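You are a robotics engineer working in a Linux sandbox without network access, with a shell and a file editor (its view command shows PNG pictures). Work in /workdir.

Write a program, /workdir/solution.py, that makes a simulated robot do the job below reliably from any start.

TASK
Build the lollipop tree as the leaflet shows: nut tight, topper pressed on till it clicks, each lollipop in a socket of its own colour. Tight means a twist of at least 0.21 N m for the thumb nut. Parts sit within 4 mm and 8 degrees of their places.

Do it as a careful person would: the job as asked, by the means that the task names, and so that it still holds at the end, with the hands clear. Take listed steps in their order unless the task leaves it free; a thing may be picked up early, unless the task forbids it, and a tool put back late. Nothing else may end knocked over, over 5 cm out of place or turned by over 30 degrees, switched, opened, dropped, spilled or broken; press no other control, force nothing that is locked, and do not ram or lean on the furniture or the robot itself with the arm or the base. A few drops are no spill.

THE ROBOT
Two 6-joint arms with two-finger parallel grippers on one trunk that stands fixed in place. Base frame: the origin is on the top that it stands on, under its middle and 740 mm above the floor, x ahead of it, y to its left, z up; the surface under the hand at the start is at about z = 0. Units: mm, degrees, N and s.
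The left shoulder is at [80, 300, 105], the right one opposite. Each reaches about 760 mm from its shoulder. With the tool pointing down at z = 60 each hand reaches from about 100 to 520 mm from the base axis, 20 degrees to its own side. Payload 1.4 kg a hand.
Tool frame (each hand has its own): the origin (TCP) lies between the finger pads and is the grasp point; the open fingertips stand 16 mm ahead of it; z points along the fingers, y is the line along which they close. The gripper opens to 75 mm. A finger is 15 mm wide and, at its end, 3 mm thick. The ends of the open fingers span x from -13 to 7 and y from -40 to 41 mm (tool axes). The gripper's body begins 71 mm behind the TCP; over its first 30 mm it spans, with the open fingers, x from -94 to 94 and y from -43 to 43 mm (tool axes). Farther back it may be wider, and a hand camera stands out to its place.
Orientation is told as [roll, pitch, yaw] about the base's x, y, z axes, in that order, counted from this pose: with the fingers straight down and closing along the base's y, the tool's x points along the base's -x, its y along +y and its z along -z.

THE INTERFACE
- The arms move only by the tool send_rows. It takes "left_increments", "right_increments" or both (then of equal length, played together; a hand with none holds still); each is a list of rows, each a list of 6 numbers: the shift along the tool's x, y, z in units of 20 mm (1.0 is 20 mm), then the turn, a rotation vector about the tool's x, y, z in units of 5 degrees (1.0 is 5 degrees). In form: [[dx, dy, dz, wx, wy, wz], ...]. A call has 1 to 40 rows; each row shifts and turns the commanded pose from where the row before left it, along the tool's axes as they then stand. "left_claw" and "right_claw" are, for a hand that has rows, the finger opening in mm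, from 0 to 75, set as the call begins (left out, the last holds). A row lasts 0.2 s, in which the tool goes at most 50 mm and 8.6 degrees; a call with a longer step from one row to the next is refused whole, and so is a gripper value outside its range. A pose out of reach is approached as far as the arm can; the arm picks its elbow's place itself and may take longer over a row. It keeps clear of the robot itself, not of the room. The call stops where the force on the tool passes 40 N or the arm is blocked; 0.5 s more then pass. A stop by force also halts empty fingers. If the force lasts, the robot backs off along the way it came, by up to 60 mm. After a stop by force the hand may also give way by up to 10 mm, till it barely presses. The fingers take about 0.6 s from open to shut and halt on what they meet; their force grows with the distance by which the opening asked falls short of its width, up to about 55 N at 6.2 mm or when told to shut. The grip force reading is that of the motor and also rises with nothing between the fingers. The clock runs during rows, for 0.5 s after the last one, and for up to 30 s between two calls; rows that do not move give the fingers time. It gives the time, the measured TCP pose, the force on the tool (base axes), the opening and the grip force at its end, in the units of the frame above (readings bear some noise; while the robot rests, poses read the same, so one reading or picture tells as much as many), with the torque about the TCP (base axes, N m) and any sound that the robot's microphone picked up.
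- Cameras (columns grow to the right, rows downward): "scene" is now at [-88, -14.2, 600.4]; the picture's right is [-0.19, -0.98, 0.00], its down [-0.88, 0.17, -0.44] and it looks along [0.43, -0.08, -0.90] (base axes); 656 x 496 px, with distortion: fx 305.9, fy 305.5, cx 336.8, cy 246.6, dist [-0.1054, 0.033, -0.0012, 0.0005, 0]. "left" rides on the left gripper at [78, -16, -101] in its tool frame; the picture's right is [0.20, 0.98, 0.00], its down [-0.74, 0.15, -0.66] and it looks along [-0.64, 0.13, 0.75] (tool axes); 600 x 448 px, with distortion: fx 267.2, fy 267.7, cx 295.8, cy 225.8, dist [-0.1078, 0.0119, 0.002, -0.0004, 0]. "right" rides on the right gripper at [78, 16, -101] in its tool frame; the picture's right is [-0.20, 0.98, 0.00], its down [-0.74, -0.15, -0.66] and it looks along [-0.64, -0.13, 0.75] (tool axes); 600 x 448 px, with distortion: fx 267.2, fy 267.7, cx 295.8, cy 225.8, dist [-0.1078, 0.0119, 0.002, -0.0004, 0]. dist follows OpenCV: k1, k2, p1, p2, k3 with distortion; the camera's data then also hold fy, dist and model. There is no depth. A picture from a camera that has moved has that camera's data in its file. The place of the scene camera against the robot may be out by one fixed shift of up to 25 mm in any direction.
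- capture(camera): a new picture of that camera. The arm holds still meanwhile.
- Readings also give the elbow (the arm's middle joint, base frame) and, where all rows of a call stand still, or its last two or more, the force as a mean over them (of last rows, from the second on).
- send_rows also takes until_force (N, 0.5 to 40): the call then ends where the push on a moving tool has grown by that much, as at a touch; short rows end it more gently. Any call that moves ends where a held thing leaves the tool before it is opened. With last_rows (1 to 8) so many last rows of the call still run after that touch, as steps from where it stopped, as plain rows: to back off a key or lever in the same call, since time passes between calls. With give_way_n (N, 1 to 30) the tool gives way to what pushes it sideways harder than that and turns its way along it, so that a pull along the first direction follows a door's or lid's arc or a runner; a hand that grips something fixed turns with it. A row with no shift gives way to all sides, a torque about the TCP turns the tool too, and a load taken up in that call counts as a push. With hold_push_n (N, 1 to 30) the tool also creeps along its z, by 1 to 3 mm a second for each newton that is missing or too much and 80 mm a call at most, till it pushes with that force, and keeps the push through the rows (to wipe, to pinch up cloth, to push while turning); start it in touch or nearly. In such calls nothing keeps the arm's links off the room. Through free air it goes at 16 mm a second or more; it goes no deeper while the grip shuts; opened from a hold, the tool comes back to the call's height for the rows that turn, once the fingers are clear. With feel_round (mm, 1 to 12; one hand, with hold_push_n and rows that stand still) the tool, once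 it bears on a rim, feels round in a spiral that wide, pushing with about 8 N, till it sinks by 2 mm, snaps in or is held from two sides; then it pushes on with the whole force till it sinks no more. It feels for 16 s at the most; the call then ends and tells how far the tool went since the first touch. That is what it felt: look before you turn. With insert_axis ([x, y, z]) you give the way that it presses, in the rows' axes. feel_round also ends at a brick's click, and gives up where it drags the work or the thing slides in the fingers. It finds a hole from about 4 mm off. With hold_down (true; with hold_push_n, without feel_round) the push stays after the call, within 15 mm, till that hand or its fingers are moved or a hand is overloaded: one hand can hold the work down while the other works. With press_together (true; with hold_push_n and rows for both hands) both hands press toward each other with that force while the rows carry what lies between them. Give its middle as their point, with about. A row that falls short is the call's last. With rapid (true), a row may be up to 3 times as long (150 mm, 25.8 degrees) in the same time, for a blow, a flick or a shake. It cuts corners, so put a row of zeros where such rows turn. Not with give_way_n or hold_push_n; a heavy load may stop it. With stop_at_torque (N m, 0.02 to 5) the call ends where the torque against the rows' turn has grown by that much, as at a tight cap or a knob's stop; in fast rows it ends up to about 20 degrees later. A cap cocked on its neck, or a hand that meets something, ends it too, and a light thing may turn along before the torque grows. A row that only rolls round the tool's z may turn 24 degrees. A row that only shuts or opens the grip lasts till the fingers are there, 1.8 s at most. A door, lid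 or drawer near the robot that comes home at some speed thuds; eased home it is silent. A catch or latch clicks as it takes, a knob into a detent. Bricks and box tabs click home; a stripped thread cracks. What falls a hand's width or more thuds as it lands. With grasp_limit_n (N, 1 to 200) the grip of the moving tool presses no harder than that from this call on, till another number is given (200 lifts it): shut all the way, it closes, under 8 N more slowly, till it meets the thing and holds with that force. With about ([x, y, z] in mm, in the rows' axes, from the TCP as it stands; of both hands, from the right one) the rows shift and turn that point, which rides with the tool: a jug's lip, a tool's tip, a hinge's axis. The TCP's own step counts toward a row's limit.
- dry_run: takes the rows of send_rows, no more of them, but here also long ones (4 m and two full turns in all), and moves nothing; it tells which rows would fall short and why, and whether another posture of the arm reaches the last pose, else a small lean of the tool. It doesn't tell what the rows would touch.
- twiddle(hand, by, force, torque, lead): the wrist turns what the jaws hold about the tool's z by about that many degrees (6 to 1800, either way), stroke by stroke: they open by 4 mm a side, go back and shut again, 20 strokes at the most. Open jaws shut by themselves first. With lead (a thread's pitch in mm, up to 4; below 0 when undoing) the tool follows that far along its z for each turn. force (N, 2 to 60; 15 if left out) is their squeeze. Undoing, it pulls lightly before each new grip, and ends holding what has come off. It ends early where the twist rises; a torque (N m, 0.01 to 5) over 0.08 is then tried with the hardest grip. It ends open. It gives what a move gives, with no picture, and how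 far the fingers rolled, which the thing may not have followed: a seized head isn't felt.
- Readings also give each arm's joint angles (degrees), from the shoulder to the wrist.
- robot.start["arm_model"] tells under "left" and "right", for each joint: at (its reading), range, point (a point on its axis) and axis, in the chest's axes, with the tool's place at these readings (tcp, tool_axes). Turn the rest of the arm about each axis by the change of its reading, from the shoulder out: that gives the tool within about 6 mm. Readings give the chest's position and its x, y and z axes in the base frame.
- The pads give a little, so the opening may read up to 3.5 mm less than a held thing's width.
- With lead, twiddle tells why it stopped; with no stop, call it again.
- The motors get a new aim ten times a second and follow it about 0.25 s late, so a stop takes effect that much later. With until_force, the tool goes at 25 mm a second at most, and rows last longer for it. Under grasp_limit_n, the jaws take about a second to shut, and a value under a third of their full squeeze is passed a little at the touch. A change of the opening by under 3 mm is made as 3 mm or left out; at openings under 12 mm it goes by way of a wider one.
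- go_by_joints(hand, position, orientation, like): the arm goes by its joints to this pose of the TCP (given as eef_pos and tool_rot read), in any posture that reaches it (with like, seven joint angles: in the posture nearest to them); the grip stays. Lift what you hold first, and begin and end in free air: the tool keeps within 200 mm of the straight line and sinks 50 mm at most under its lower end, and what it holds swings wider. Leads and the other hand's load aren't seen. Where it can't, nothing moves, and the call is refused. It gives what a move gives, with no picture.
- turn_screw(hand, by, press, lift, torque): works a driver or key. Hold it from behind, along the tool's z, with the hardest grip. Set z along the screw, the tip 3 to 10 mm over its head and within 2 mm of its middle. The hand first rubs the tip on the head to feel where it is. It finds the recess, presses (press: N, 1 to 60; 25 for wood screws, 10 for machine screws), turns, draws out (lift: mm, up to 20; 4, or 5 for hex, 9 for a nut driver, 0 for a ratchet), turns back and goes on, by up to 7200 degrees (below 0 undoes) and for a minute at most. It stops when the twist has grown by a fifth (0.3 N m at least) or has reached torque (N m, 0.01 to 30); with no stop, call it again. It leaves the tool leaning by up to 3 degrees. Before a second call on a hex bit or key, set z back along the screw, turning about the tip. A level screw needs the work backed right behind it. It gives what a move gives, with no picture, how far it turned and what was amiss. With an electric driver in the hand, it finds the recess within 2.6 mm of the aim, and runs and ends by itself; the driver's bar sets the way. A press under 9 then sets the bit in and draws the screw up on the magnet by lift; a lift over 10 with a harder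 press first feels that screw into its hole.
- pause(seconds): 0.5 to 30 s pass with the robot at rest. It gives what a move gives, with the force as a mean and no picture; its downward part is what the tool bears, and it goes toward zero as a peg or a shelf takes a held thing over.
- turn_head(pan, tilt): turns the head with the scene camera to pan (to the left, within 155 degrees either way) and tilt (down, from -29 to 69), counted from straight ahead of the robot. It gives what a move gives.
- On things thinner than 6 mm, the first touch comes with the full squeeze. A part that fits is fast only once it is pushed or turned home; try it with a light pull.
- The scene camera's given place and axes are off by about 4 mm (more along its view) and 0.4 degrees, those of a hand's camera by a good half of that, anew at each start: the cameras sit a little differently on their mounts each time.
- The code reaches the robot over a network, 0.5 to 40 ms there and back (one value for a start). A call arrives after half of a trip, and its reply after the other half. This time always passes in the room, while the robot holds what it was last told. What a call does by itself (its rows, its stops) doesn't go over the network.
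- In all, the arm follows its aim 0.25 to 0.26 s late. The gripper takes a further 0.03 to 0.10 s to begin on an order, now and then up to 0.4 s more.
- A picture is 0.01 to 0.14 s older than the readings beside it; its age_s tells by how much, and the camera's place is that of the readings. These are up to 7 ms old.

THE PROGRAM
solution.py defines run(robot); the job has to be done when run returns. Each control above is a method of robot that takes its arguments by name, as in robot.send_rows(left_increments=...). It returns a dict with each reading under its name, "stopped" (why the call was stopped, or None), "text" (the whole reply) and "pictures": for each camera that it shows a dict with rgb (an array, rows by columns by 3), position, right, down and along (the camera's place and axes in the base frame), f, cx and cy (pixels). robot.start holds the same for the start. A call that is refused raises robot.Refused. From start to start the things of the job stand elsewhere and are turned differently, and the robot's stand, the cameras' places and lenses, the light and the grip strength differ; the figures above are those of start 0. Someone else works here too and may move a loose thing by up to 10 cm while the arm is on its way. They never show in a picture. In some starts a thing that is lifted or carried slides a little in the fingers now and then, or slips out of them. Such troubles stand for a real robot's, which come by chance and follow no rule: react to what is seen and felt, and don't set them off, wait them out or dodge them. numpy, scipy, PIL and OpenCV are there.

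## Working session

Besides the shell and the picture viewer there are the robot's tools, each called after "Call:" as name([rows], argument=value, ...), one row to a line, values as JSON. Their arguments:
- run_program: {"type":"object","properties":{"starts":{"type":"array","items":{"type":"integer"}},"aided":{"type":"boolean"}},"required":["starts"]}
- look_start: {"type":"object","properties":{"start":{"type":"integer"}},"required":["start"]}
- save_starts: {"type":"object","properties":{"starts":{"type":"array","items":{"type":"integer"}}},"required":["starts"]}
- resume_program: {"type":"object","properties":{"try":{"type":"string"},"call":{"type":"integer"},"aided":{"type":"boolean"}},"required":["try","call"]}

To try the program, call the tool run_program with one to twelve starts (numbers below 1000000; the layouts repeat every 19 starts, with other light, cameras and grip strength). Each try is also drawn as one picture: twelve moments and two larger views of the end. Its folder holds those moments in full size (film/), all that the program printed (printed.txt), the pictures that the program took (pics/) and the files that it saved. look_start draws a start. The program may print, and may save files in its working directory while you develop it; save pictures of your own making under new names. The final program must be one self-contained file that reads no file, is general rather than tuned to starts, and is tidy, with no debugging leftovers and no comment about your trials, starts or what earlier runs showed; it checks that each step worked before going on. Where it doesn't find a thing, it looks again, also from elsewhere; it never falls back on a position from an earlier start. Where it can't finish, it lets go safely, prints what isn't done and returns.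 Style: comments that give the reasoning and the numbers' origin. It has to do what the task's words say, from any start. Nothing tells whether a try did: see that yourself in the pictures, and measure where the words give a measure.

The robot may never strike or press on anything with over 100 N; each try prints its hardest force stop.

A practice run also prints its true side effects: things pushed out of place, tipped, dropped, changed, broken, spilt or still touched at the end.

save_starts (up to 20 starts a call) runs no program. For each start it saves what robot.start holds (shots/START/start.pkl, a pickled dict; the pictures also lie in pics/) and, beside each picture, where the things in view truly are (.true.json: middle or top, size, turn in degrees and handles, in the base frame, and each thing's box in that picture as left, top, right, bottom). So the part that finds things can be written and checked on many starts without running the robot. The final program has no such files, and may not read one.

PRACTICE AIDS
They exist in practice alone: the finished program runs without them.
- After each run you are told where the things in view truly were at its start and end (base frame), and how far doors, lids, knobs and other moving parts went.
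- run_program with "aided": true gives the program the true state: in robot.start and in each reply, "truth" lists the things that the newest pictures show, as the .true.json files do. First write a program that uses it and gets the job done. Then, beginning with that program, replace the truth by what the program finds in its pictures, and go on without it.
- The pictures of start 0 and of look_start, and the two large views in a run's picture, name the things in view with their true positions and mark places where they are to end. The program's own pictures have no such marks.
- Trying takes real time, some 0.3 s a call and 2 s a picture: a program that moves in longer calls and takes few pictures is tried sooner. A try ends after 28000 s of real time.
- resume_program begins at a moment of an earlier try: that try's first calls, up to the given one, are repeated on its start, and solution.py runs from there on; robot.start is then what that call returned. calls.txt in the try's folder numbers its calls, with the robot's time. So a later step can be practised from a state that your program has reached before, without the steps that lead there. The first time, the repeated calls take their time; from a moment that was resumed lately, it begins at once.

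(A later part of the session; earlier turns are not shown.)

```bash
cd /workdir; wc -l src/*.py dev/*.py; ls runs | tail -30; cat dev/hook.py; cat dev/lib.py; cat dev/calls.py
```

```text
    11 src/00_head.py
   190 src/10_geometry.py
   150 src/20_shapes.py
   281 src/30_arm.py
   114 src/40_camera.py
    83 src/50_parts.py
   159 src/60_fitting.py
   262 src/65_finding.py
   138 src/68_calibration.py
   204 src/70_workplace.py
   112 src/75_planning.py
   219 src/80_handling.py
   349 src/85_building.py
   143 src/90_job.py
     8 dev/calls.py
    20 dev/det.py
    39 dev/dims.py
     8 dev/e1.py
    23 dev/e2.py
    25 dev/e3.py
    22 dev/e4.py
    33 dev/e5.py
    21 dev/e6.py
    10 dev/e7.py
    30 dev/e8.py
    33 dev/e9.py
    48 dev/exp_survey.py
     3 dev/full.py
    55 dev/hook.py
    73 dev/lib.py
    28 dev/mock.py
    14 dev/mont.py
     7 dev/sub.py
  2915 total
018_start1
019_start1
020_start1
021_start1
022_start0
022_start2
023_start0
023_start12
023_start13
023_start14
023_start15
023_start16
023_start17
023_start18
024_start0
025_start0
026_start0
027_start0
028_start0
029_start0
030_start1
030_start10
030_start2
030_start3
030_start4
030_start5
030_start6
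030_start7
030_start8
030_start9


# ---- dev only ----
import pickle as _pk, time as _tm, os as _os, traceback as _tb
np.set_printoptions(linewidth=200, suppress=True, precision=1)
_CAP, _BAD = [6000, 9], [0]
class Spy:
    def __init__(s, robot):
        s._r = robot; s.start = robot.start; s.Refused = robot.Refused; s.n = 0; s.log = [('start', {}, s._lite(robot.start))]; s.truth = {}; s.t0=_tm.time(); s._see(robot.start)
    def _see(s, r):
        if r.get('truth'): s.truth = r['truth']
    def _lite(s, r):
        r = dict(r)
        if r.get('pictures'): r['pictures'] = {k: {a: b for a, b in p.items() if a != 'rgb'} for k, p in r['pictures'].items()}
        return r
    def __getattr__(s, name):
        if name.startswith('_'): raise AttributeError(name)
        def call(**kw):
            if _tm.time() - s.t0 > _CAP[0] or _BAD[0] > _CAP[1]: raise KeyboardInterrupt('dev cap')
            r = getattr(s._r, name)(**kw); s.n += 1; s.log.append((name, kw, s._lite(r))); s._see(r)
            return r
        return call
    def dump(s): _pk.dump(s.log, open('log.pkl', 'wb'))
class _P(_pk.Pickler):
    def persistent_id(s, o):
        if isinstance(o, Spy): return 'robot'
        if isinstance(o, type) and globals().get(o.__name__) is o and o.__name__ not in ('Rotation',): return o.__name__
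def ck_load(f, robot=None):
    class U(_pk.Unpickler):
        def persistent_load(s, n): return robot if n == 'robot' else globals()[n]
    import gzip
    return U(open(f, 'rb')).load()
def ck(w, name):
    r = w.head.robot; w.dev = None; f = f'ck_{r.n}_{name}.pkl'; cal = getattr(w, 'calibration', None)
    if cal: del w.calibration
    _P(open(f, 'wb')).dump(w)
    log(f, 'clock', round(max(a.reply['clock'] for a in w.arms)), 'real', round(_tm.time() - r.t0))
def _resume(robot):
    if robot.start.get('clock', 0) == 0 and 'left_eef_pos' in robot.start and not _os.path.exists('/workdir/dev/resume.txt'): return None
    f = open('/workdir/dev/resume.txt').read().strip(); w = ck_load('/workdir/runs/' + f, robot); robot.n = int(f.split('ck_')[1].split('_')[0]); return w
def run(robot):
    robot = Spy(robot); _R.append(robot)
    try: experiment(robot, _resume(robot))
    except KeyboardInterrupt: print('dev cap')
    except Exception: print(_tb.format_exc()[-500:])
    finally: robot.dump()
_R = []
def log(*a): _BAD[0] += a[0] == 'TROUBLE'; print(_R[0].n if _R else '', *[round(float(x), 2) if isinstance(x, (float, np.floating)) else x for x in a], file=open('log.txt', 'a'))
def tru(robot, name, near):
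    c = [t for t in robot.truth if t['name'] == name]
    t = min(c, key=lambda t: norm(np.array(t['centre']) - near)) if c else None
    return t and (np.array(t['centre']), t.get('yaw'), t.get('tilt'))
def extra(arm): return [l for l in arm.reply['text'].split('\n') if l and not l.startswith(('left_', 'right_', 'clock', 'chest', 'head')) and 'allow a turn' not in l]
def dump(w, name, *a):
    w.dev = a; r = w.head.robot; cal = w.__dict__.pop('calibration', None); _P(open(f'ck_{r.n}_{name}.pkl', 'wb')).dump(w)
import glob,pickle,time,sys,os
for _f in sorted(glob.glob('/workdir/src/*.py')): exec(compile(open(_f).read(),_f,'exec'))
np.set_printoptions(linewidth=200,suppress=True,precision=2)
def readlog(run):
    run=run if '/' in run else '/workdir/runs/'+run
    L=pickle.load(open(run+'/log.pkl','rb')); files=sorted(glob.glob(run+'/pics/*.png'),key=lambda f:int(os.path.basename(f).split('_')[0]))
    for c in L[0][2]['pictures']: L[0][2]['pictures'][c]['file']=f'{run}/pics/000_{c}.png'
    files=[f for f in files if not os.path.basename(f).startswith('000')]
    for n,kw,r in L[1:]:
        for c in (r.get('pictures') or {}):
            f=files.pop(0); assert f.endswith(c+'.png'),(f,c); r['pictures'][c]['file']=f
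    return L
def pic(p): return dict(p,rgb=cv2.imread(p['file'])[...,::-1].copy())
class _R: pass
def survey(run,cal=True):
    L=readlog(run); R=_R(); R.start=L[0][2]; arms=[Arm(R,n) for n in('left','right')]; V=[];S=[];head=Head(R);truth={}
    for n,kw,r in L[1:]:
        if n=='capture':
            c=kw['camera']
            if c=='scene': S.append(View(pic(r['pictures'][c]),head))
            else: V.append(View(pic(r['pictures'][c]),arms[c=='right']))
        else:
            for a in arms: a.note(r)
        for t in r.get('truth') or []: truth[(t['name'],)+tuple(t['centre'])]=t
    return arms,head,V,S,list(truth.values())
def centre(t): return t.place+t.axis*{'lollipop':32.4,'short sleeve':11,'long sleeve':22.5,'large tier':15,'small tier':15}.get(t.kind,0)
def versus(things,T):
    E=[]
    for t in things:
        c=[np.array(u['centre'])-centre(t) for u in T if u['name']==t.name]
        if c and min(norm(np.array(c)))<25: E.append(np.r_[centre(t),-min(c,key=norm)])
    return np.array(E)
def rigid(E):
    A=np.c_[np.r_[np.c_[np.ones(len(E)),np.zeros(len(E)),-E[:,1],E[:,0]],np.c_[np.zeros(len(E)),np.ones(len(E)),E[:,0],E[:,1]]]]; b=np.r_[E[:,3],E[:,4]]; w=np.ones(len(b))
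    for _ in range(5): s=np.linalg.lstsq(A*w[:,None],b*w,rcond=None)[0]; w=1/np.sqrt(1+(A@s-b)**2)
    return s*[1,1,57.3,1000],np.median(abs(A@s-b))
def make(kind,colour,pose,h):
    t={'lollipop':lambda:lollipop(colour),'topper':topper,'nut':nut,'base':base,'leaflet':leaflet,'rack':lambda:rack(192 if h>85 else 144)}.get(kind,lambda:(tier if 'tier' in kind else sleeve)(kind))()
    return t.at(pose)
def save(rows,f='/tmp/a.png'):
    rows=[np.hstack([np.pad(i,((0,max(j.shape[0] for j in r)-i.shape[0]),(0,0),(0,0))) for i in r]) for r in rows if len(r)]; w=max(r.shape[1] for r in rows)
    cv2.imwrite(f,np.vstack([np.pad(r,((0,0),(0,w-r.shape[1]),(0,0))) for r in rows])[...,::-1])
def tile(L,n,f='/tmp/a.png'): save([L[i:i+n] for i in range(0,len(L),n)],f)
def ortho(V,z,x0,x1,y0,y1,s,fn=None):
    xs=np.arange(x1,x0,-1/s); ys=np.arange(y1,y0,-1/s)
    P=np.stack(np.broadcast_arrays(xs[:,None],ys[None,:],float(z)),-1); L=[]
    for v in V:
        uv=v.pixels(P); im=sample(fn(v) if fn else v.rgb,uv).astype(np.float32); im[sample(v.free,uv,False)==0]=np.nan; L.append(im)
    import warnings; warnings.simplefilter('ignore')
    return np.nan_to_num(np.nanmedian(L,0))
def label(im,t,p=(4,14)): im=np.ascontiguousarray(im); cv2.putText(im,str(t),p,0,.45,(0,255,255)); return im
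def show(t,v,size=300,half=None,reach=1.5,others=(),text='',at=None):
    a,b=t.bounds(); c=(a+b)/2 if at is None else at; half=half or norm(b-a)/2; u=v.pixels(c); s=size/2/(half*v.scale(c)*1.1)
    im=cv2.warpAffine(v.rgb,np.array([[s,0,size/2-s*u[0]],[0,s,size/2-s*u[1]]]),(size,size),flags=cv2.INTER_CUBIC)
    if reach:
        e=Edges(t,v,reach,others)
        for p,q,w in zip(v.pixels(carry(t.pose,e.points)),e.pixels,e.strength):
            cv2.circle(im,tuple(((p-u)*s+size/2).round().astype(int).tolist()),1,(0,255,255) if w>.3 else (0,0,255),-1)
            if w>.3: cv2.circle(im,tuple(((q-u)*s+size/2).round().astype(int).tolist()),0,(255,255,255),-1); cv2.line(im,tuple(((p-u)*s+size/2).round().astype(int).tolist()),tuple(((q-u)*s+size/2).round().astype(int).tolist()),(0,255,0))
    return label(im,text)
def state(k):
    arms,head,V,S,T=survey(f'006_start{k}'); C=Calibration.__new__(Calibration); C.arms,C.head,C.views=arms,head,V+S
    C.x,th=pickle.load(open(f'/tmp/st{k}.pkl','rb')); C.apply()
    return arms,V,S,T,[make(*t) for t in th],C
exec(open('/workdir/dev/hook.py').read().split('def _resume')[0])
np.set_printoptions(linewidth=200,suppress=True,precision=2)
def ckl(f): return ck_load(sorted(glob.glob('/workdir/runs/'+f))[-1])
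def plane(v,o,a,b,ra,rb,s,grid=10):
    A=np.arange(ra[0],ra[1],1/s); B=np.arange(rb[1],rb[0],-1/s); im=sample(v.rgb,v.pixels(o+A[None,:,None]*a+B[:,None,None]*b)).copy()
    for g in range(int(np.ceil(rb[0]/grid))*grid,int(rb[1]),grid):
        r=int((rb[1]-g)*s); im[min(r,len(im)-1),::6]=(0,255,255); cv2.putText(im,str(g),(0,r),0,.35,(0,255,0))
    for g in range(int(np.ceil(ra[0]/grid))*grid,int(ra[1]),grid): im[::6,int((g-ra[0])*s)]=(0,255,255)
    return im
import pickle,sys,numpy as np
np.set_printoptions(linewidth=200,suppress=True,precision=1)
L=pickle.load(open(f'/workdir/runs/{sys.argv[1]}/log.pkl','rb')); a,b=int(sys.argv[2]),int(sys.argv[3])
for i,(n,kw,r) in list(enumerate(L))[a:b]:
    if n!='send_rows': print(i,n,{k:v for k,v in kw.items()}); continue
    h='left' if 'left_increments' in kw else 'right'; o={k:v for k,v in kw.items() if 'incr' not in k}
    extra=[l for l in r['text'].split('\n') if not l.startswith(('left_','right_','clock','chest','head'))]
    print(i,h[0],len(kw[h+'_increments']),o,r['clock'],np.array(r[h+'_eef_pos']),np.array(r[h+'_wrist_force']),r[h+'_opening'],r['stopped'],' '.join(extra)[:int(sys.argv[4]) if len(sys.argv)>4 else 200])
```

```bash
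cd /workdir; cat src/00_head.py src/10_geometry.py src/20_shapes.py src/30_arm.py
```

```text
"""Builds the lollipop tree."""

from itertools import combinations, product

import cv2
import numpy as np
from scipy import ndimage
from scipy.sparse import csr_matrix
from scipy.spatial.transform import Rotation

cv2.setNumThreads(1)


# ----------------------------------------------------------------------------------------------
# Geometry
# ----------------------------------------------------------------------------------------------

X, Y, Z = np.eye(3)


def unit(v):
    v = np.asarray(v, float)
    return v / np.maximum(np.linalg.norm(v, axis=-1, keepdims=True), 1e-12)


def norm(v):
    return np.linalg.norm(v, axis=-1)


def angle(a, b):
    return np.degrees(np.arccos(np.clip(np.sum(unit(a) * unit(b), -1), -1, 1)))


def heading(degrees):
    """Level unit vectors at these angles from the base's x."""
    a = np.radians(degrees)
    return np.stack([np.cos(a), np.sin(a), np.zeros_like(a)], -1)


def bearing(v):
    return np.degrees(np.arctan2(v[..., 1], v[..., 0]))


def square_to(axis):
    """Two unit vectors that make a right-handed frame with this axis."""
    u = unit(np.cross(Y if abs(axis[1]) < 0.9 else Z, axis))
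    return u, np.cross(axis, u)


def turn(axis, degrees):
    """Poses (4 x 4) that turn about axis 0, 1 or 2; an array of angles gives an array of poses."""
    a = np.radians(np.asarray(degrees, float))
    i, j = (axis + 1) % 3, (axis + 2) % 3
    T = np.zeros(a.shape + (4, 4))
    T[..., axis, axis] = T[..., 3, 3] = 1
    T[..., i, i] = T[..., j, j] = np.cos(a)
    T[..., j, i] = np.sin(a)
    T[..., i, j] = -T[..., j, i]
    return T


def shift(p):
    p = np.asarray(p, float)
    T = np.broadcast_to(np.eye(4), p.shape[:-1] + (4, 4)).copy()
    T[..., :3, 3] = p
    return T


def frame(origin, z, x_like):
    """Poses with this origin and z, whose x lies as near to x_like as it can."""
    z = unit(z)
    y = unit(np.cross(z, x_like))
    origin, y, z = np.broadcast_arrays(np.asarray(origin, float), y, z)
    T = shift(origin)
    T[..., :3, :3] = np.stack([np.cross(y, z), y, z], -1)
    return T


def inverse(T):
    out = T.copy()
    out[..., :3, :3] = np.swapaxes(T[..., :3, :3], -1, -2)
    out[..., :3, 3] = -np.einsum("...ji,...j->...i", T[..., :3, :3], T[..., :3, 3])
    return out


def carry(T, points):
    """Points (n x 3) given in the frames T, in the frame that T is given in."""
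    return np.asarray(points, float) @ np.swapaxes(T[..., :3, :3], -1, -2) + T[..., None, :3, 3]


def pose_of(step):
    """A shift (mm) and a rotation vector (degrees) as a pose."""
    T = shift(step[:3])
    T[:3, :3] = Rotation.from_rotvec(step[3:], degrees=True).as_matrix()
    return T


def mounted_about(T, step):
    """A pose shifted along the base's axes and turned about them, through its own origin."""
    return shift(T[:3, 3]) @ pose_of(step) @ shift(-T[:3, 3]) @ T


def step_of(T):
    return np.r_[T[:3, 3], Rotation.from_matrix(T[:3, :3]).as_rotvec(degrees=True)]


def between(A, B, mm=10.0, degrees=4.0):
    """Poses on the straight way from A (left out) to B, no farther apart than told."""
    step = step_of(inverse(A) @ B)
    n = max(1, int(np.ceil(max(norm(step[:3]) / mm, norm(step[3:]) / degrees))))
    return np.array([A @ pose_of(step * (i + 1) / n) for i in range(n)])


def least_squares(residuals, x, steps=8):
    """Gauss-Newton with numerical slopes; gives the solution and its covariance."""
    x = np.array(x, float)
    for _ in range(steps):
        r = residuals(x)
        J = np.stack([(residuals(x + d) - r) / 1e-3 for d in np.eye(len(x)) * 1e-3], 1)
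        covariance = np.linalg.inv(J.T @ J + 1e-9 * np.eye(len(x)))
        change = covariance @ (J.T @ r)
        x -= change
        if np.abs(change).max() < 3e-3:
            break
    return x, covariance


# ----------------------------------------------------------------------------------------------
# Kinematics
# ----------------------------------------------------------------------------------------------

# The six joints in right-handed angles: base yaw, shoulder, elbow, wrist pitch, wrist swing, roll.
# Axes, offsets and ranges are those of robot.start["arm_model"]; side is +1 left, -1 right.
JOINT_AXES = (2, 1, 1, 1, 0, 2)
LINKS = ((20, 0, 105), (0, 0, 264), (-60, 0, 245), (0, 0, 74.1), (0, 0, 0), (44, 0, 166.3))
JOINT_LOW = np.array([-148.0, -88, 2, -88, -88, -118])
JOINT_HIGH = np.array([148.0, 118, 175, 88, 88, 118])
TOOL_DOWN = np.diag([-1.0, 1, -1, 1])

# Weight (N) at the middle of each link from the upper arm on, as usual for an arm of this size.
# Under it the gears bend (degrees per N m) and take up their play (degrees) unseen by the motors;
# both were fitted to hand camera pictures over the whole workspace.
LINK_WEIGHTS = (0, 14, 10, 4.4, 3.9, 6.9)
GEAR_BEND = np.array([0, 0.04, 0.08, 0.18, 0.2, 0])
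GEAR_PLAY = np.array([0, 0, 0, 0.13, 0.13, 0.08])
YAW_PLAY = 0.1


def arm_foot(side):
    return np.array([60.0, 300 * side, 0])


def chain(q, side):
    """The frames of the six joints and of the tool, for any array of joint angles."""
    q = np.asarray(q, float)
    T, frames = shift(arm_foot(side)), []
    for k, (axis, link) in enumerate(zip(JOINT_AXES, LINKS)):
        T = T @ turn(axis, q[..., k])
        frames.append(T)
        T = T @ shift(link)
    return frames + [T]


def forward(q, side):
    return chain(q, side)[-1]


def backward(T, side):
    """Joint angles (elbow up) for any array of tool poses; NaN where the arm is too short."""
    wrist = (T @ shift(-np.array(LINKS[5])))[..., :3, 3] - arm_foot(side)
    yaw = bearing(wrist)
    M = turn(2, -yaw) @ T
    lean = np.degrees(np.arctan2(M[..., 0, 2], M[..., 2, 2])) % 360
    swing = -np.degrees(np.arcsin(np.clip(M[..., 1, 2], -1, 1)))
    roll = bearing((turn(0, -swing) @ turn(1, -lean) @ M)[..., :3, 0])
    out = norm(wrist[..., :2]) - LINKS[0][0] - LINKS[3][2] * np.sin(np.radians(lean))
    up = wrist[..., 2] - LINKS[0][2] - LINKS[3][2] * np.cos(np.radians(lean))
    upper, fore = LINKS[1][2], norm(LINKS[2])
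    with np.errstate(invalid="ignore"):
        bend = np.arccos((out**2 + up**2 - upper**2 - fore**2) / (2 * upper * fore))
    shoulder = np.degrees(np.arctan2(out, up) - np.arctan2(fore * np.sin(bend), upper + fore * np.cos(bend)))
    elbow = np.degrees(bend + np.arctan2(-LINKS[2][0], LINKS[2][2]))
    return np.stack([yaw, shoulder, elbow, lean - shoulder - elbow, swing, roll], -1)


def sag(q, side):
    """How far the links hang off the motors' angles under their own weight."""
    frames = chain(q, side)
    places = [F[..., :3, 3] for F in frames]
    middles = [(a + b) / 2 for a, b in zip(places[:5], places[1:6])]
    middles.append((frames[5] @ shift([5, 0, 80]))[..., :3, 3])
    torque = np.stack([
        sum(np.sum(np.cross(middles[k] - places[j], -Z) * frames[j][..., :3, axis], -1) * LINK_WEIGHTS[k]
            for k in range(j, 6)) for j, axis in enumerate(JOINT_AXES)], -1) / 1000
    return GEAR_BEND * torque + GEAR_PLAY * np.tanh(torque / 0.03)


def read_pose(reply, name):
    """The tool's pose as the motors tell it."""
    roll, pitch, yaw = reply[name + "_tool_rot"]
    return shift(reply[name + "_eef_pos"]) @ turn(2, yaw) @ turn(1, pitch) @ turn(0, roll) @ TOOL_DOWN


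# ----------------------------------------------------------------------------------------------
# Shapes, for keeping clear of things and for knowing them in pictures
# ----------------------------------------------------------------------------------------------

class Solid:
    """A box with rounded upright edges (radius) and a rounded skin (skin), given by its middle.

    That one form covers blocks, rods and balls, and with a radius that grows by flare toward its
    top, cones. corners are points whose hull is the shape.
    """

    def __init__(self, pose, half, radius, skin, colour, corners=None, flare=0.0):
        self.pose, self.half, self.radius, self.skin = pose, np.array(half, float), radius, skin
        self.colour, self.corners, self.flare = colour, corners, flare
        self.extent = self.half + skin + (radius + abs(flare)) * (X + Y)

    def distance(self, points):
        """From points in the thing's frame; below zero inside."""
        local = (points - self.pose[:3, 3]) @ self.pose[:3, :3]
        x, y, z = np.moveaxis(np.abs(local) - self.half, -1, 0)
        out = np.hypot(np.maximum(x, 0), np.maximum(y, 0)) + np.minimum(np.maximum(x, y), 0) - self.radius
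        if self.flare:
            out = out - self.flare * np.clip(local[..., 2] / self.half[2], -1, 1)
        return np.hypot(np.maximum(out, 0), np.maximum(z, 0)) + np.minimum(np.maximum(out, z), 0) - self.skin


def ring(radius, z, n=48):
    return heading(np.arange(n) * 360 / n) * radius + Z * z


def ball(middle, radius, colour=None):
    return Solid(shift(middle), (0, 0, 0), 0, radius, colour)


def rod(a, b, radius, colour=None, radius_b=None):
    """A cylinder from a to b, or with radius_b a cone."""
    a, b = np.array(a, float), np.array(b, float)
    radius_b, half = radius_b or radius, norm(b - a) / 2
    pose = frame((a + b) / 2, b - a, square_to(unit(b - a))[0])
    corners = carry(pose, np.r_[ring(radius, -half), ring(radius_b, half)])
    return Solid(pose, (0, 0, half), (radius + radius_b) / 2, 0, colour, corners, (radius_b - radius) / 2)


def block(pose, size, colour=None):
    half = np.array(size) / 2
    return Solid(pose, half, 0, 0, colour, carry(pose, half * list(product((-1, 1), repeat=3))))


class Thing:
    """Solids that move together. kind says what it is; pose is None while its place isn't known."""

    def __init__(self, kind, solids, pose=None, colour=None, name=None):
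        self.kind, self.solids, self.pose, self.colour, self.name = kind, solids, pose, colour, name or kind

    @property
    def place(self):
        return self.pose[:3, 3]

    @property
    def axis(self):
        return self.pose[:3, 2]

    def at(self, pose):
        return Thing(self.kind, self.solids, pose, self.colour, self.name)

    def distance(self, points):
        local = (points - self.place) @ self.pose[:3, :3]
        return np.min([solid.distance(local) for solid in self.solids], 0)

    def bounds(self):
        poses = self.pose @ np.array([solid.pose for solid in self.solids])
        reach = np.einsum("nij,nj->ni", np.abs(poses[:, :3, :3]), [solid.extent for solid in self.solids])
        return (poses[:, :3, 3] - reach).min(0), (poses[:, :3, 3] + reach).max(0)


class Obstacles:
    """Things to keep clear of."""

    FAR = 25.0  # gaps wider than this aren't told apart

    def __init__(self, things):
        self.things = [(thing, *thing.bounds()) for thing in things]

    def gap(self, middles, radii):
        """The least gap to any thing, for each of n sets of balls (n x m x 3)."""
        least = np.full(len(middles), self.FAR)
        if not len(middles):
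            return least
        reach = np.broadcast_to(radii, middles.shape[:2])
        low = (middles - reach[..., None]).min(0) - self.FAR
        high = (middles + reach[..., None]).max(0) + self.FAR
        for thing, a, b in self.things:
            columns = np.flatnonzero(((low < b) & (high > a)).all(1))
            if len(columns):
                p, r = middles[:, columns], reach[:, columns]
                near = np.nonzero(np.maximum(a - p, p - b).max(-1) < r + self.FAR)
                np.minimum.at(least, near[0], thing.distance(p[near]) - r[near])
        return least

    def hide(self, eyes, point):
        """For each eye, whether something stands between it and the point."""
        way = np.r_[np.arange(0.01, 0.4, 0.015), np.arange(0.4, 0.95, 0.04)]
        return self.gap(point + (eyes - point)[:, None] * way[:, None], 0.0) < 2


# The hand in its tool frame, traced from pictures of it. A finger is a wedge: at each z it reaches
# from the x given here to x = 6.5, with this thickness.
FINGER = ((15.5, -5, 2.5), (8, -9.5, 4.5), (0, -15, 6), (-9, -21, 8), (-20, -31, 11), (-33, -42, 16),
          (-48, -66, 21), (-62, -94, 24))


def hand_balls(opening, side):
    """Balls (x, y, z, radius) that cover the hand."""
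    balls = []
    for z, x, thick in FINGER:
        r = thick / 2
        row = np.linspace(x + r, 6.5 - r, 2 + int((6.5 - x) / max(7, 1.4 * thick)))
        balls += [(x, s * (opening / 2 + r), min(z, 15.5 - r), r) for x in row for s in (-1, 1)]
    balls += [(x, y, -82, 14) for x in (-82, -57, -32, -6) for y in (-28, 0, 28)]  # body
    balls += [(-44, 0, z, 31) for z in (-112, -140, -170)]  # motors
    balls += [(76, -16 * side, -100, 17)] + [(x, -0.15 * x * side, -110, 10) for x in (0, 25, 50)]  # camera
    return np.array(balls, float)


# Balls on the links, by the joint frame that they ride in: upper arm, elbow and forearm, wrist.
LINK_BALLS = ((1, [(0, 0, 150, 48), (0, 0, 205, 50), (0, 0, 264, 56)]),
              (2, [(-60, 0, z, 42) for z in (25, 80, 135, 190, 245)]),
              (3, [(0, 0, 30, 42), (0, 0, 74, 42)]))


def arm_balls(q, side, hand):
    """Middles (n x m x 3) and radii of the balls on the links and of these balls on the tool."""
    frames = chain(q, side)
    groups = [(frames[k], np.array(balls, float)) for k, balls in LINK_BALLS] + [(frames[6], hand)]
    return (np.concatenate([carry(F, balls[:, :3]) for F, balls in groups], -2),
            np.concatenate([balls[:, 3] for _, balls in groups]))


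def trunk(feet, pad):
    """The mast with the head, and each arm's plate and first joint.

    The controller keeps the hands about 12 mm off their hulls; pad allows for that.
    """
    mast = [rod(0 * Z, 50 * Z, 53 + pad / 2), rod(50 * Z, 90 * Z, 38 + pad / 2), rod(50 * Z, 560 * Z, 22 + pad),
            ball((-40, 0, 590), 100)]
    pedestal = [block(np.eye(4), np.array([74, length, 2 * height]) + 2 * pad) for length, height in ((202, 10), (140, 35))]
    pedestal.append(rod(0 * Z, 140 * Z, 58 + pad))
    return [Thing("trunk", mast, np.eye(4))] + [Thing("trunk", pedestal, shift(foot)) for foot in feet]


# ----------------------------------------------------------------------------------------------
# Moving an arm
# ----------------------------------------------------------------------------------------------

class Trouble(Exception):
    """A step can't go on as it is."""


# About how far the hand goes (mm) for one degree of each joint.
LEVERS = np.array([8.0, 8, 7, 4.5, 3.5, 2.2])
# N m for each radian by which a joint is kept from its aim, as its readings show when it presses.
STIFFNESS = np.array([80.0, 80, 80, 10, 10, 10])


def spare(q):
    """Degrees left before the nearest joint limit; -99 where there is no such posture.

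    The swing stays 10 degrees further from its end, and the wrist 90 mm off the base's axis: near
    either, two joints do the same and the controller might pick another posture than the one meant.
    """
    left = np.minimum(q - JOINT_LOW, JOINT_HIGH - q) - [0, 0, 0, 0, 10, 0]
    out = chain(q * [0, 1, 1, 1, 1, 1], 1)[4][..., 0, 3] - arm_foot(1)[0]
    return np.where(out > 90, left.min(-1), -99.0)


class Arm:
    """One arm. Poses are true ones; joint angles q are those that the motors read."""

    def __init__(self, robot, name):
        self.robot, self.name, self.side = robot, name, 1 if name == "left" else -1
        self.forget()
        self.yaw_way = 0.0
        self.load = None  # the thing held, posed in the tool frame
        self.way_back = None  # while the hand is in a tight place: the pose and opening with which it came in
        self.q = backward(read_pose(robot.start, name), self.side)
        self.note(robot.start)
        self.aim = self.read

    def correct(self, errors):
        """Takes the truth less what is given: for the joints, the camera's pose, the foot's place and lean."""
        self.zeros, self.mount = errors[:6], errors[6:12]
        self.stand = shift(arm_foot(self.side)) @ pose_of(np.r_[errors[12:], 0]) @ shift(-arm_foot(self.side))
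        self.foot = arm_foot(self.side) + errors[12:15] * [1, 1, 0]

    def forget(self):
        self.correct(np.zeros(17))
        self.doubt = 0.07  # error per mm of reach: 4 degrees, until the errors are known

    def note(self, reply):
        self.reply, self.read = reply, read_pose(reply, self.name)
        q = backward(self.read, self.side)
        if abs(q[0] - self.q[0]) > 0.2:
            self.yaw_way = np.sign(q[0] - self.q[0])
        self.q, self.opening = q, reply[self.name + "_opening"]
        self.force, self.torque = (np.array(reply[self.name + key]) for key in ("_wrist_force", "_wrist_torque"))

    def hang(self, q):
        """What sag and the base joint's play add to the read angles."""
        return sag(q, self.side) - [YAW_PLAY * self.yaw_way, 0, 0, 0, 0, 0]

    def tool(self, q):
        return self.stand @ forward(q + self.zeros + self.hang(q), self.side)

    @property
    def pose(self):
        return self.tool(self.q)

    @property
    def held(self):
        """The held thing, posed in the base frame."""
        return self.load.at(self.pose @ self.load.pose)

    def joints(self, poses):
        q = backward(inverse(self.stand) @ poses, self.side) - self.zeros
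        return q - self.hang(q)

    def balls(self, q, hand):
        middles, radii = arm_balls(q + self.zeros + self.hang(q), self.side, hand)
        return carry(self.stand, middles), radii + self.doubt * norm(middles - self.foot)

    def as_seen(self):
        middles, radii = self.balls(self.q, hand_balls(self.opening, self.side))
        return Thing("arm", list(map(ball, middles, radii)), np.eye(4), name=self.name)

    def as_thing(self, q=None):
        """The arm in a few balls, with room to spare."""
        middles, radii = self.balls(self.q if q is None else q, hand_balls(self.opening, self.side))
        kept = []
        for middle, radius in zip(middles, np.maximum(radii, 25)):
            if all(norm(middle - other) > 25 for other, _ in kept):
                kept.append((middle, radius + 8))
        return Thing("arm", [ball(*one) for one in kept], np.eye(4))

    def play(self, aims, claw=None):
        """Sends the commanded pose through these aims; tells why it was stopped, if it was."""
        for first in range(0, len(aims), 40):
            part = np.array(aims[first:first + 40])
            steps = inverse(np.concatenate([self.aim[None], part[:-1]])) @ part
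            call = {self.name + "_increments": [(step_of(s) / [20, 20, 20, 5, 5, 5]).tolist() for s in steps]}
            if claw is not None:
                call[self.name + "_claw"] = float(np.clip(claw, 0, 75))
            try:
                self.note(self.robot.send_rows(**call))
            except self.robot.Refused as refusal:
                raise Trouble(f"a move was refused: {refusal}")
            self.aim = part[-1]
            if self.reply["stopped"] or "out of reach" in self.reply["text"]:
                self.aim = self.read  # the robot has set the commanded pose itself
            if self.load and self.opening < width_of(self.load) - 6:  # the pads give 3.5 mm at the most
                lost, self.load = self.load, None
                raise Trouble(f"the {lost.name} slipped out of the fingers")
            if self.reply["stopped"]:
                return self.reply["stopped"]
        return None

    def claw(self, opening):
        return self.play([self.aim] * 2, opening)

    def sweep(self, stations, speed=1.0):
        """Goes through these joint angles, easing in and out at each so that no corner is cut."""
        aims, a = [], backward(self.aim, self.side)
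        for b in stations:
            way = forward(a + (b - a) * np.linspace(0, 1, 101)[:, None], self.side)
            turned = np.degrees(norm(Rotation.from_matrix((inverse(way[:-1]) @ way[1:])[:, :3, :3]).as_rotvec()))
            # Full speed is 40 mm or 7.5 degrees a row, safely under the limits of 50 and 8.6.
            rows = np.r_[0, np.cumsum(np.maximum(norm(np.diff(way[:, :3, 3], axis=0)) / 40, turned / 7.5) + 1e-6)]
            n = int(np.ceil(rows[-1] / speed)) + 3
            pace = np.minimum(1, np.minimum(np.arange(n) + 1, n - np.arange(n)) / 4)
            share = np.interp(np.cumsum(pace) / pace.sum() * rows[-1], rows, np.linspace(0, 1, 101))
            aims += list(forward(a + (b - a) * share[:, None], self.side))
            a = b
        stopped = self.play(aims + aims[-1:])
        if norm((self.aim - self.read)[:3, 3]) > 10:  # in free air the tool rests within 5 mm of its aim
            self.aim = self.read
        return stopped

    def line(self, pose, mm=12.0, keep_lag=False):
        """Goes straight to a pose. With keep_lag the aim stays as far ahead of the tool as it is."""
        goal = forward(self.joints(pose), self.side)
        if keep_lag:
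            goal = goal @ inverse(self.read) @ self.aim
        aims = between(self.aim, goal, mm, mm / 3) if np.isfinite(goal).all() else goal[None]
        if not spare(backward(aims, self.side)).min() > -1.5:
            raise Trouble("a straight move leaves the arm's reach")
        stopped = self.play([*aims, goal])
        if "out of reach" in self.reply["text"] and norm(self.pose[:3, 3] - pose[:3, 3]) > 4:
            raise Trouble("the arm can't get there")
        return stopped

    def follow(self, poses):
        """Goes through poses that lie a row apart, as far as the joints' ranges allow."""
        q = self.joints(np.array([*poses, poses[-1]]))
        if not np.isfinite(q).all():
            raise Trouble("a move leaves the arm's reach")
        aims = forward(np.clip(q, JOINT_LOW, JOINT_HIGH), self.side)
        return self.play([*between(self.aim, aims[0], 6, 3), *aims[1:]])

    def settle(self, pose, point=(0, 0, 0), within=0.6, tries=4):
        """Takes up the joints' lag, till this point of the tool reads as where the pose puts it.

        That lag then stays in the commanded pose, so that moves from here start without it.
        """
        for _ in range(tries):
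            off = norm(carry(pose, [point]) - carry(self.pose, [point]))[0]
            if (off < within and norm(step_of(inverse(pose) @ self.pose)[3:]) < 1) or self.line(pose, 4, True):
                break
        self.aim = self.read

    def back_out(self):
        """Takes the hand straight back out of a tight place, opening it first if it holds nothing."""
        if self.way_back:
            (pose, opening), self.way_back = self.way_back, None
            if not self.load and self.opening < opening - 2:
                self.line(self.pose)  # it stops pressing, so that it doesn't jump as the fingers open
                self.claw(opening)
            self.line(pose, 8 if self.load else 12)

    def lead(self, q, force, points):
        """By how much each joint's aim has to lead to press with a force (N, base axes) at points.

        The wrist is far softer than the arm, so an aim straight beyond the work would push askew.
        """
        torques = [np.sum(np.cross(points - F[..., :3, 3], force) * F[..., :3, axis], -1)
                   for F, axis in zip(chain(q, self.side), JOINT_AXES)]
        return np.degrees(np.stack(torques, -1) / 1000 / STIFFNESS)

    def press(self, rest, force, point):
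        """Presses with a force at a point of the tool, over what it does with the aim rest."""
        q = backward(rest, self.side) + self.lead(self.q, force, carry(self.read, [point])[0])
        aim = forward(np.clip(q, JOINT_LOW, JOINT_HIGH), self.side)
        return self.play([*between(self.aim, aim, 8, 2), aim, aim])


class Space:
    """Where an arm, with this opening and this load, is clear of the table and of these things."""

    TABLE_BONUS = 3.0  # the table's height is known better than any thing's place

    def __init__(self, arm, things, opening=None, load=None):
        self.arm, self.obstacles = arm, Obstacles(things)
        self.hand = hand_balls(arm.opening if opening is None else opening, arm.side)
        if load is not None:
            self.hand = np.r_[self.hand, load_balls(load)]
        self.rng = np.random.default_rng(0)

    def gap(self, q):
        if not len(q):
            return np.zeros(0)
        middles, radii = self.arm.balls(q, self.hand)
        table = (middles[..., 2] - radii).min(1) + self.TABLE_BONUS
        own = (norm(middles[:, 10::4, None] - middles[:, None, :3]) - radii[..., 10::4, None] - radii[..., None, :3])
        return np.min([self.obstacles.gap(middles, radii), table, own.min((1, 2)) + 15], 0)

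    def way_gap(self, ways, wanted=True):
        """The least gap along each way (any array of lists of poses); -99 where the arm can't follow it.

        Near a joint's limit, less of the gap is counted: there the tool can't be steered freely.
        """
        q = self.arm.joints(ways)
        left = spare(q).min(-1)
        gap, good = np.full(left.shape, -99.0), (left > 1.5) & wanted
        for step in np.moveaxis(q, -2, 0):
            gap[good] = np.minimum(np.where(gap[good] > -99, gap[good], 3 * left[good]), self.gap(step[good]))
            good = good & (gap > -3)
        return gap

    def route(self, goal, margin=14.0):
        """Stations from the present posture to the goal: straight, or by two random trees."""
        ends = np.array([np.clip(self.arm.q, JOINT_LOW, JOINT_HIGH), goal])
        end_gaps, end_spare = self.gap(ends), min(2.0, spare(ends).min() - 0.1)

        def free(a, b):
            q = a + (b - a) * np.linspace(0, 1, 2 + int(norm((b - a) * LEVERS) / 12))[:, None]
            # The ends may lie close to things; the margin grows from what they have.
            wanted = (end_gaps - 1 + 0.08 * norm((q[:, None] - ends) * LEVERS)).min(1)
            return (spare(q) >= end_spare).all() and (self.gap(q) >= np.minimum(margin, wanted)).all()

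        if free(*ends):
            return [goal]
        trees = [[[ends[0]]], [[ends[1]]]]
        for attempt in range(900):
            own, other = trees[attempt % 2], trees[1 - attempt % 2]
            toward = own[self.rng.integers(len(own))][-1] + self.rng.normal(size=6) / LEVERS * self.rng.choice([40, 100, 220])
            toward[1] -= self.rng.uniform(0, 15)  # a raised shoulder is clear of most things
            branch = min(own, key=lambda path: norm((path[-1] - toward) * LEVERS))
            if not free(branch[-1], toward):
                continue
            own.append(branch + [toward])
            nearest = min(other, key=lambda path: norm((path[-1] - toward) * LEVERS))
            if free(toward, nearest[-1]):
                path = (own[-1] + nearest[::-1])[::1 if own is trees[0] else -1]
                stations, i = [], 0
                while i < len(path) - 1:
                    i = next(j for j in range(len(path) - 1, i, -1) if j == i + 1 or free(path[i], path[j]))
                    stations.append(path[i])
                return stations
        raise Trouble("no clear way for the arm")

    def go(self, goal):
        # A held thing is carried at 60 % of the full speed, which keeps it from creeping in the pads.
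        if self.arm.sweep(self.route(goal), 0.6 if self.arm.load else 1.0):
            raise Trouble("the arm met something on its way")


def load_balls(load):
    """Balls (in the tool frame) that cover a held thing."""
    balls = []
    for solid in load.solids:
        length, r = solid.half[2], solid.extent[0]
        if solid.skin:
            local = [(0, 0, 0, r)]
        elif r < 8:
            local = [(0, 0, z, r) for z in np.linspace(r - length, length - r, 2 + int(length / 4))]
        else:
            local = [(*p, 2) for z in np.linspace(2 - length, length - 2, 1 + int(length / 4))
                     for p in ring(r - 2, z, 6 + int(r / 2))] + [(0, 0, 2 - length, 2)]
        local = np.array(local, float)
        balls.append(np.c_[carry(load.pose @ solid.pose, local[:, :3]), local[:, 3]])
    return np.concatenate(balls)
```

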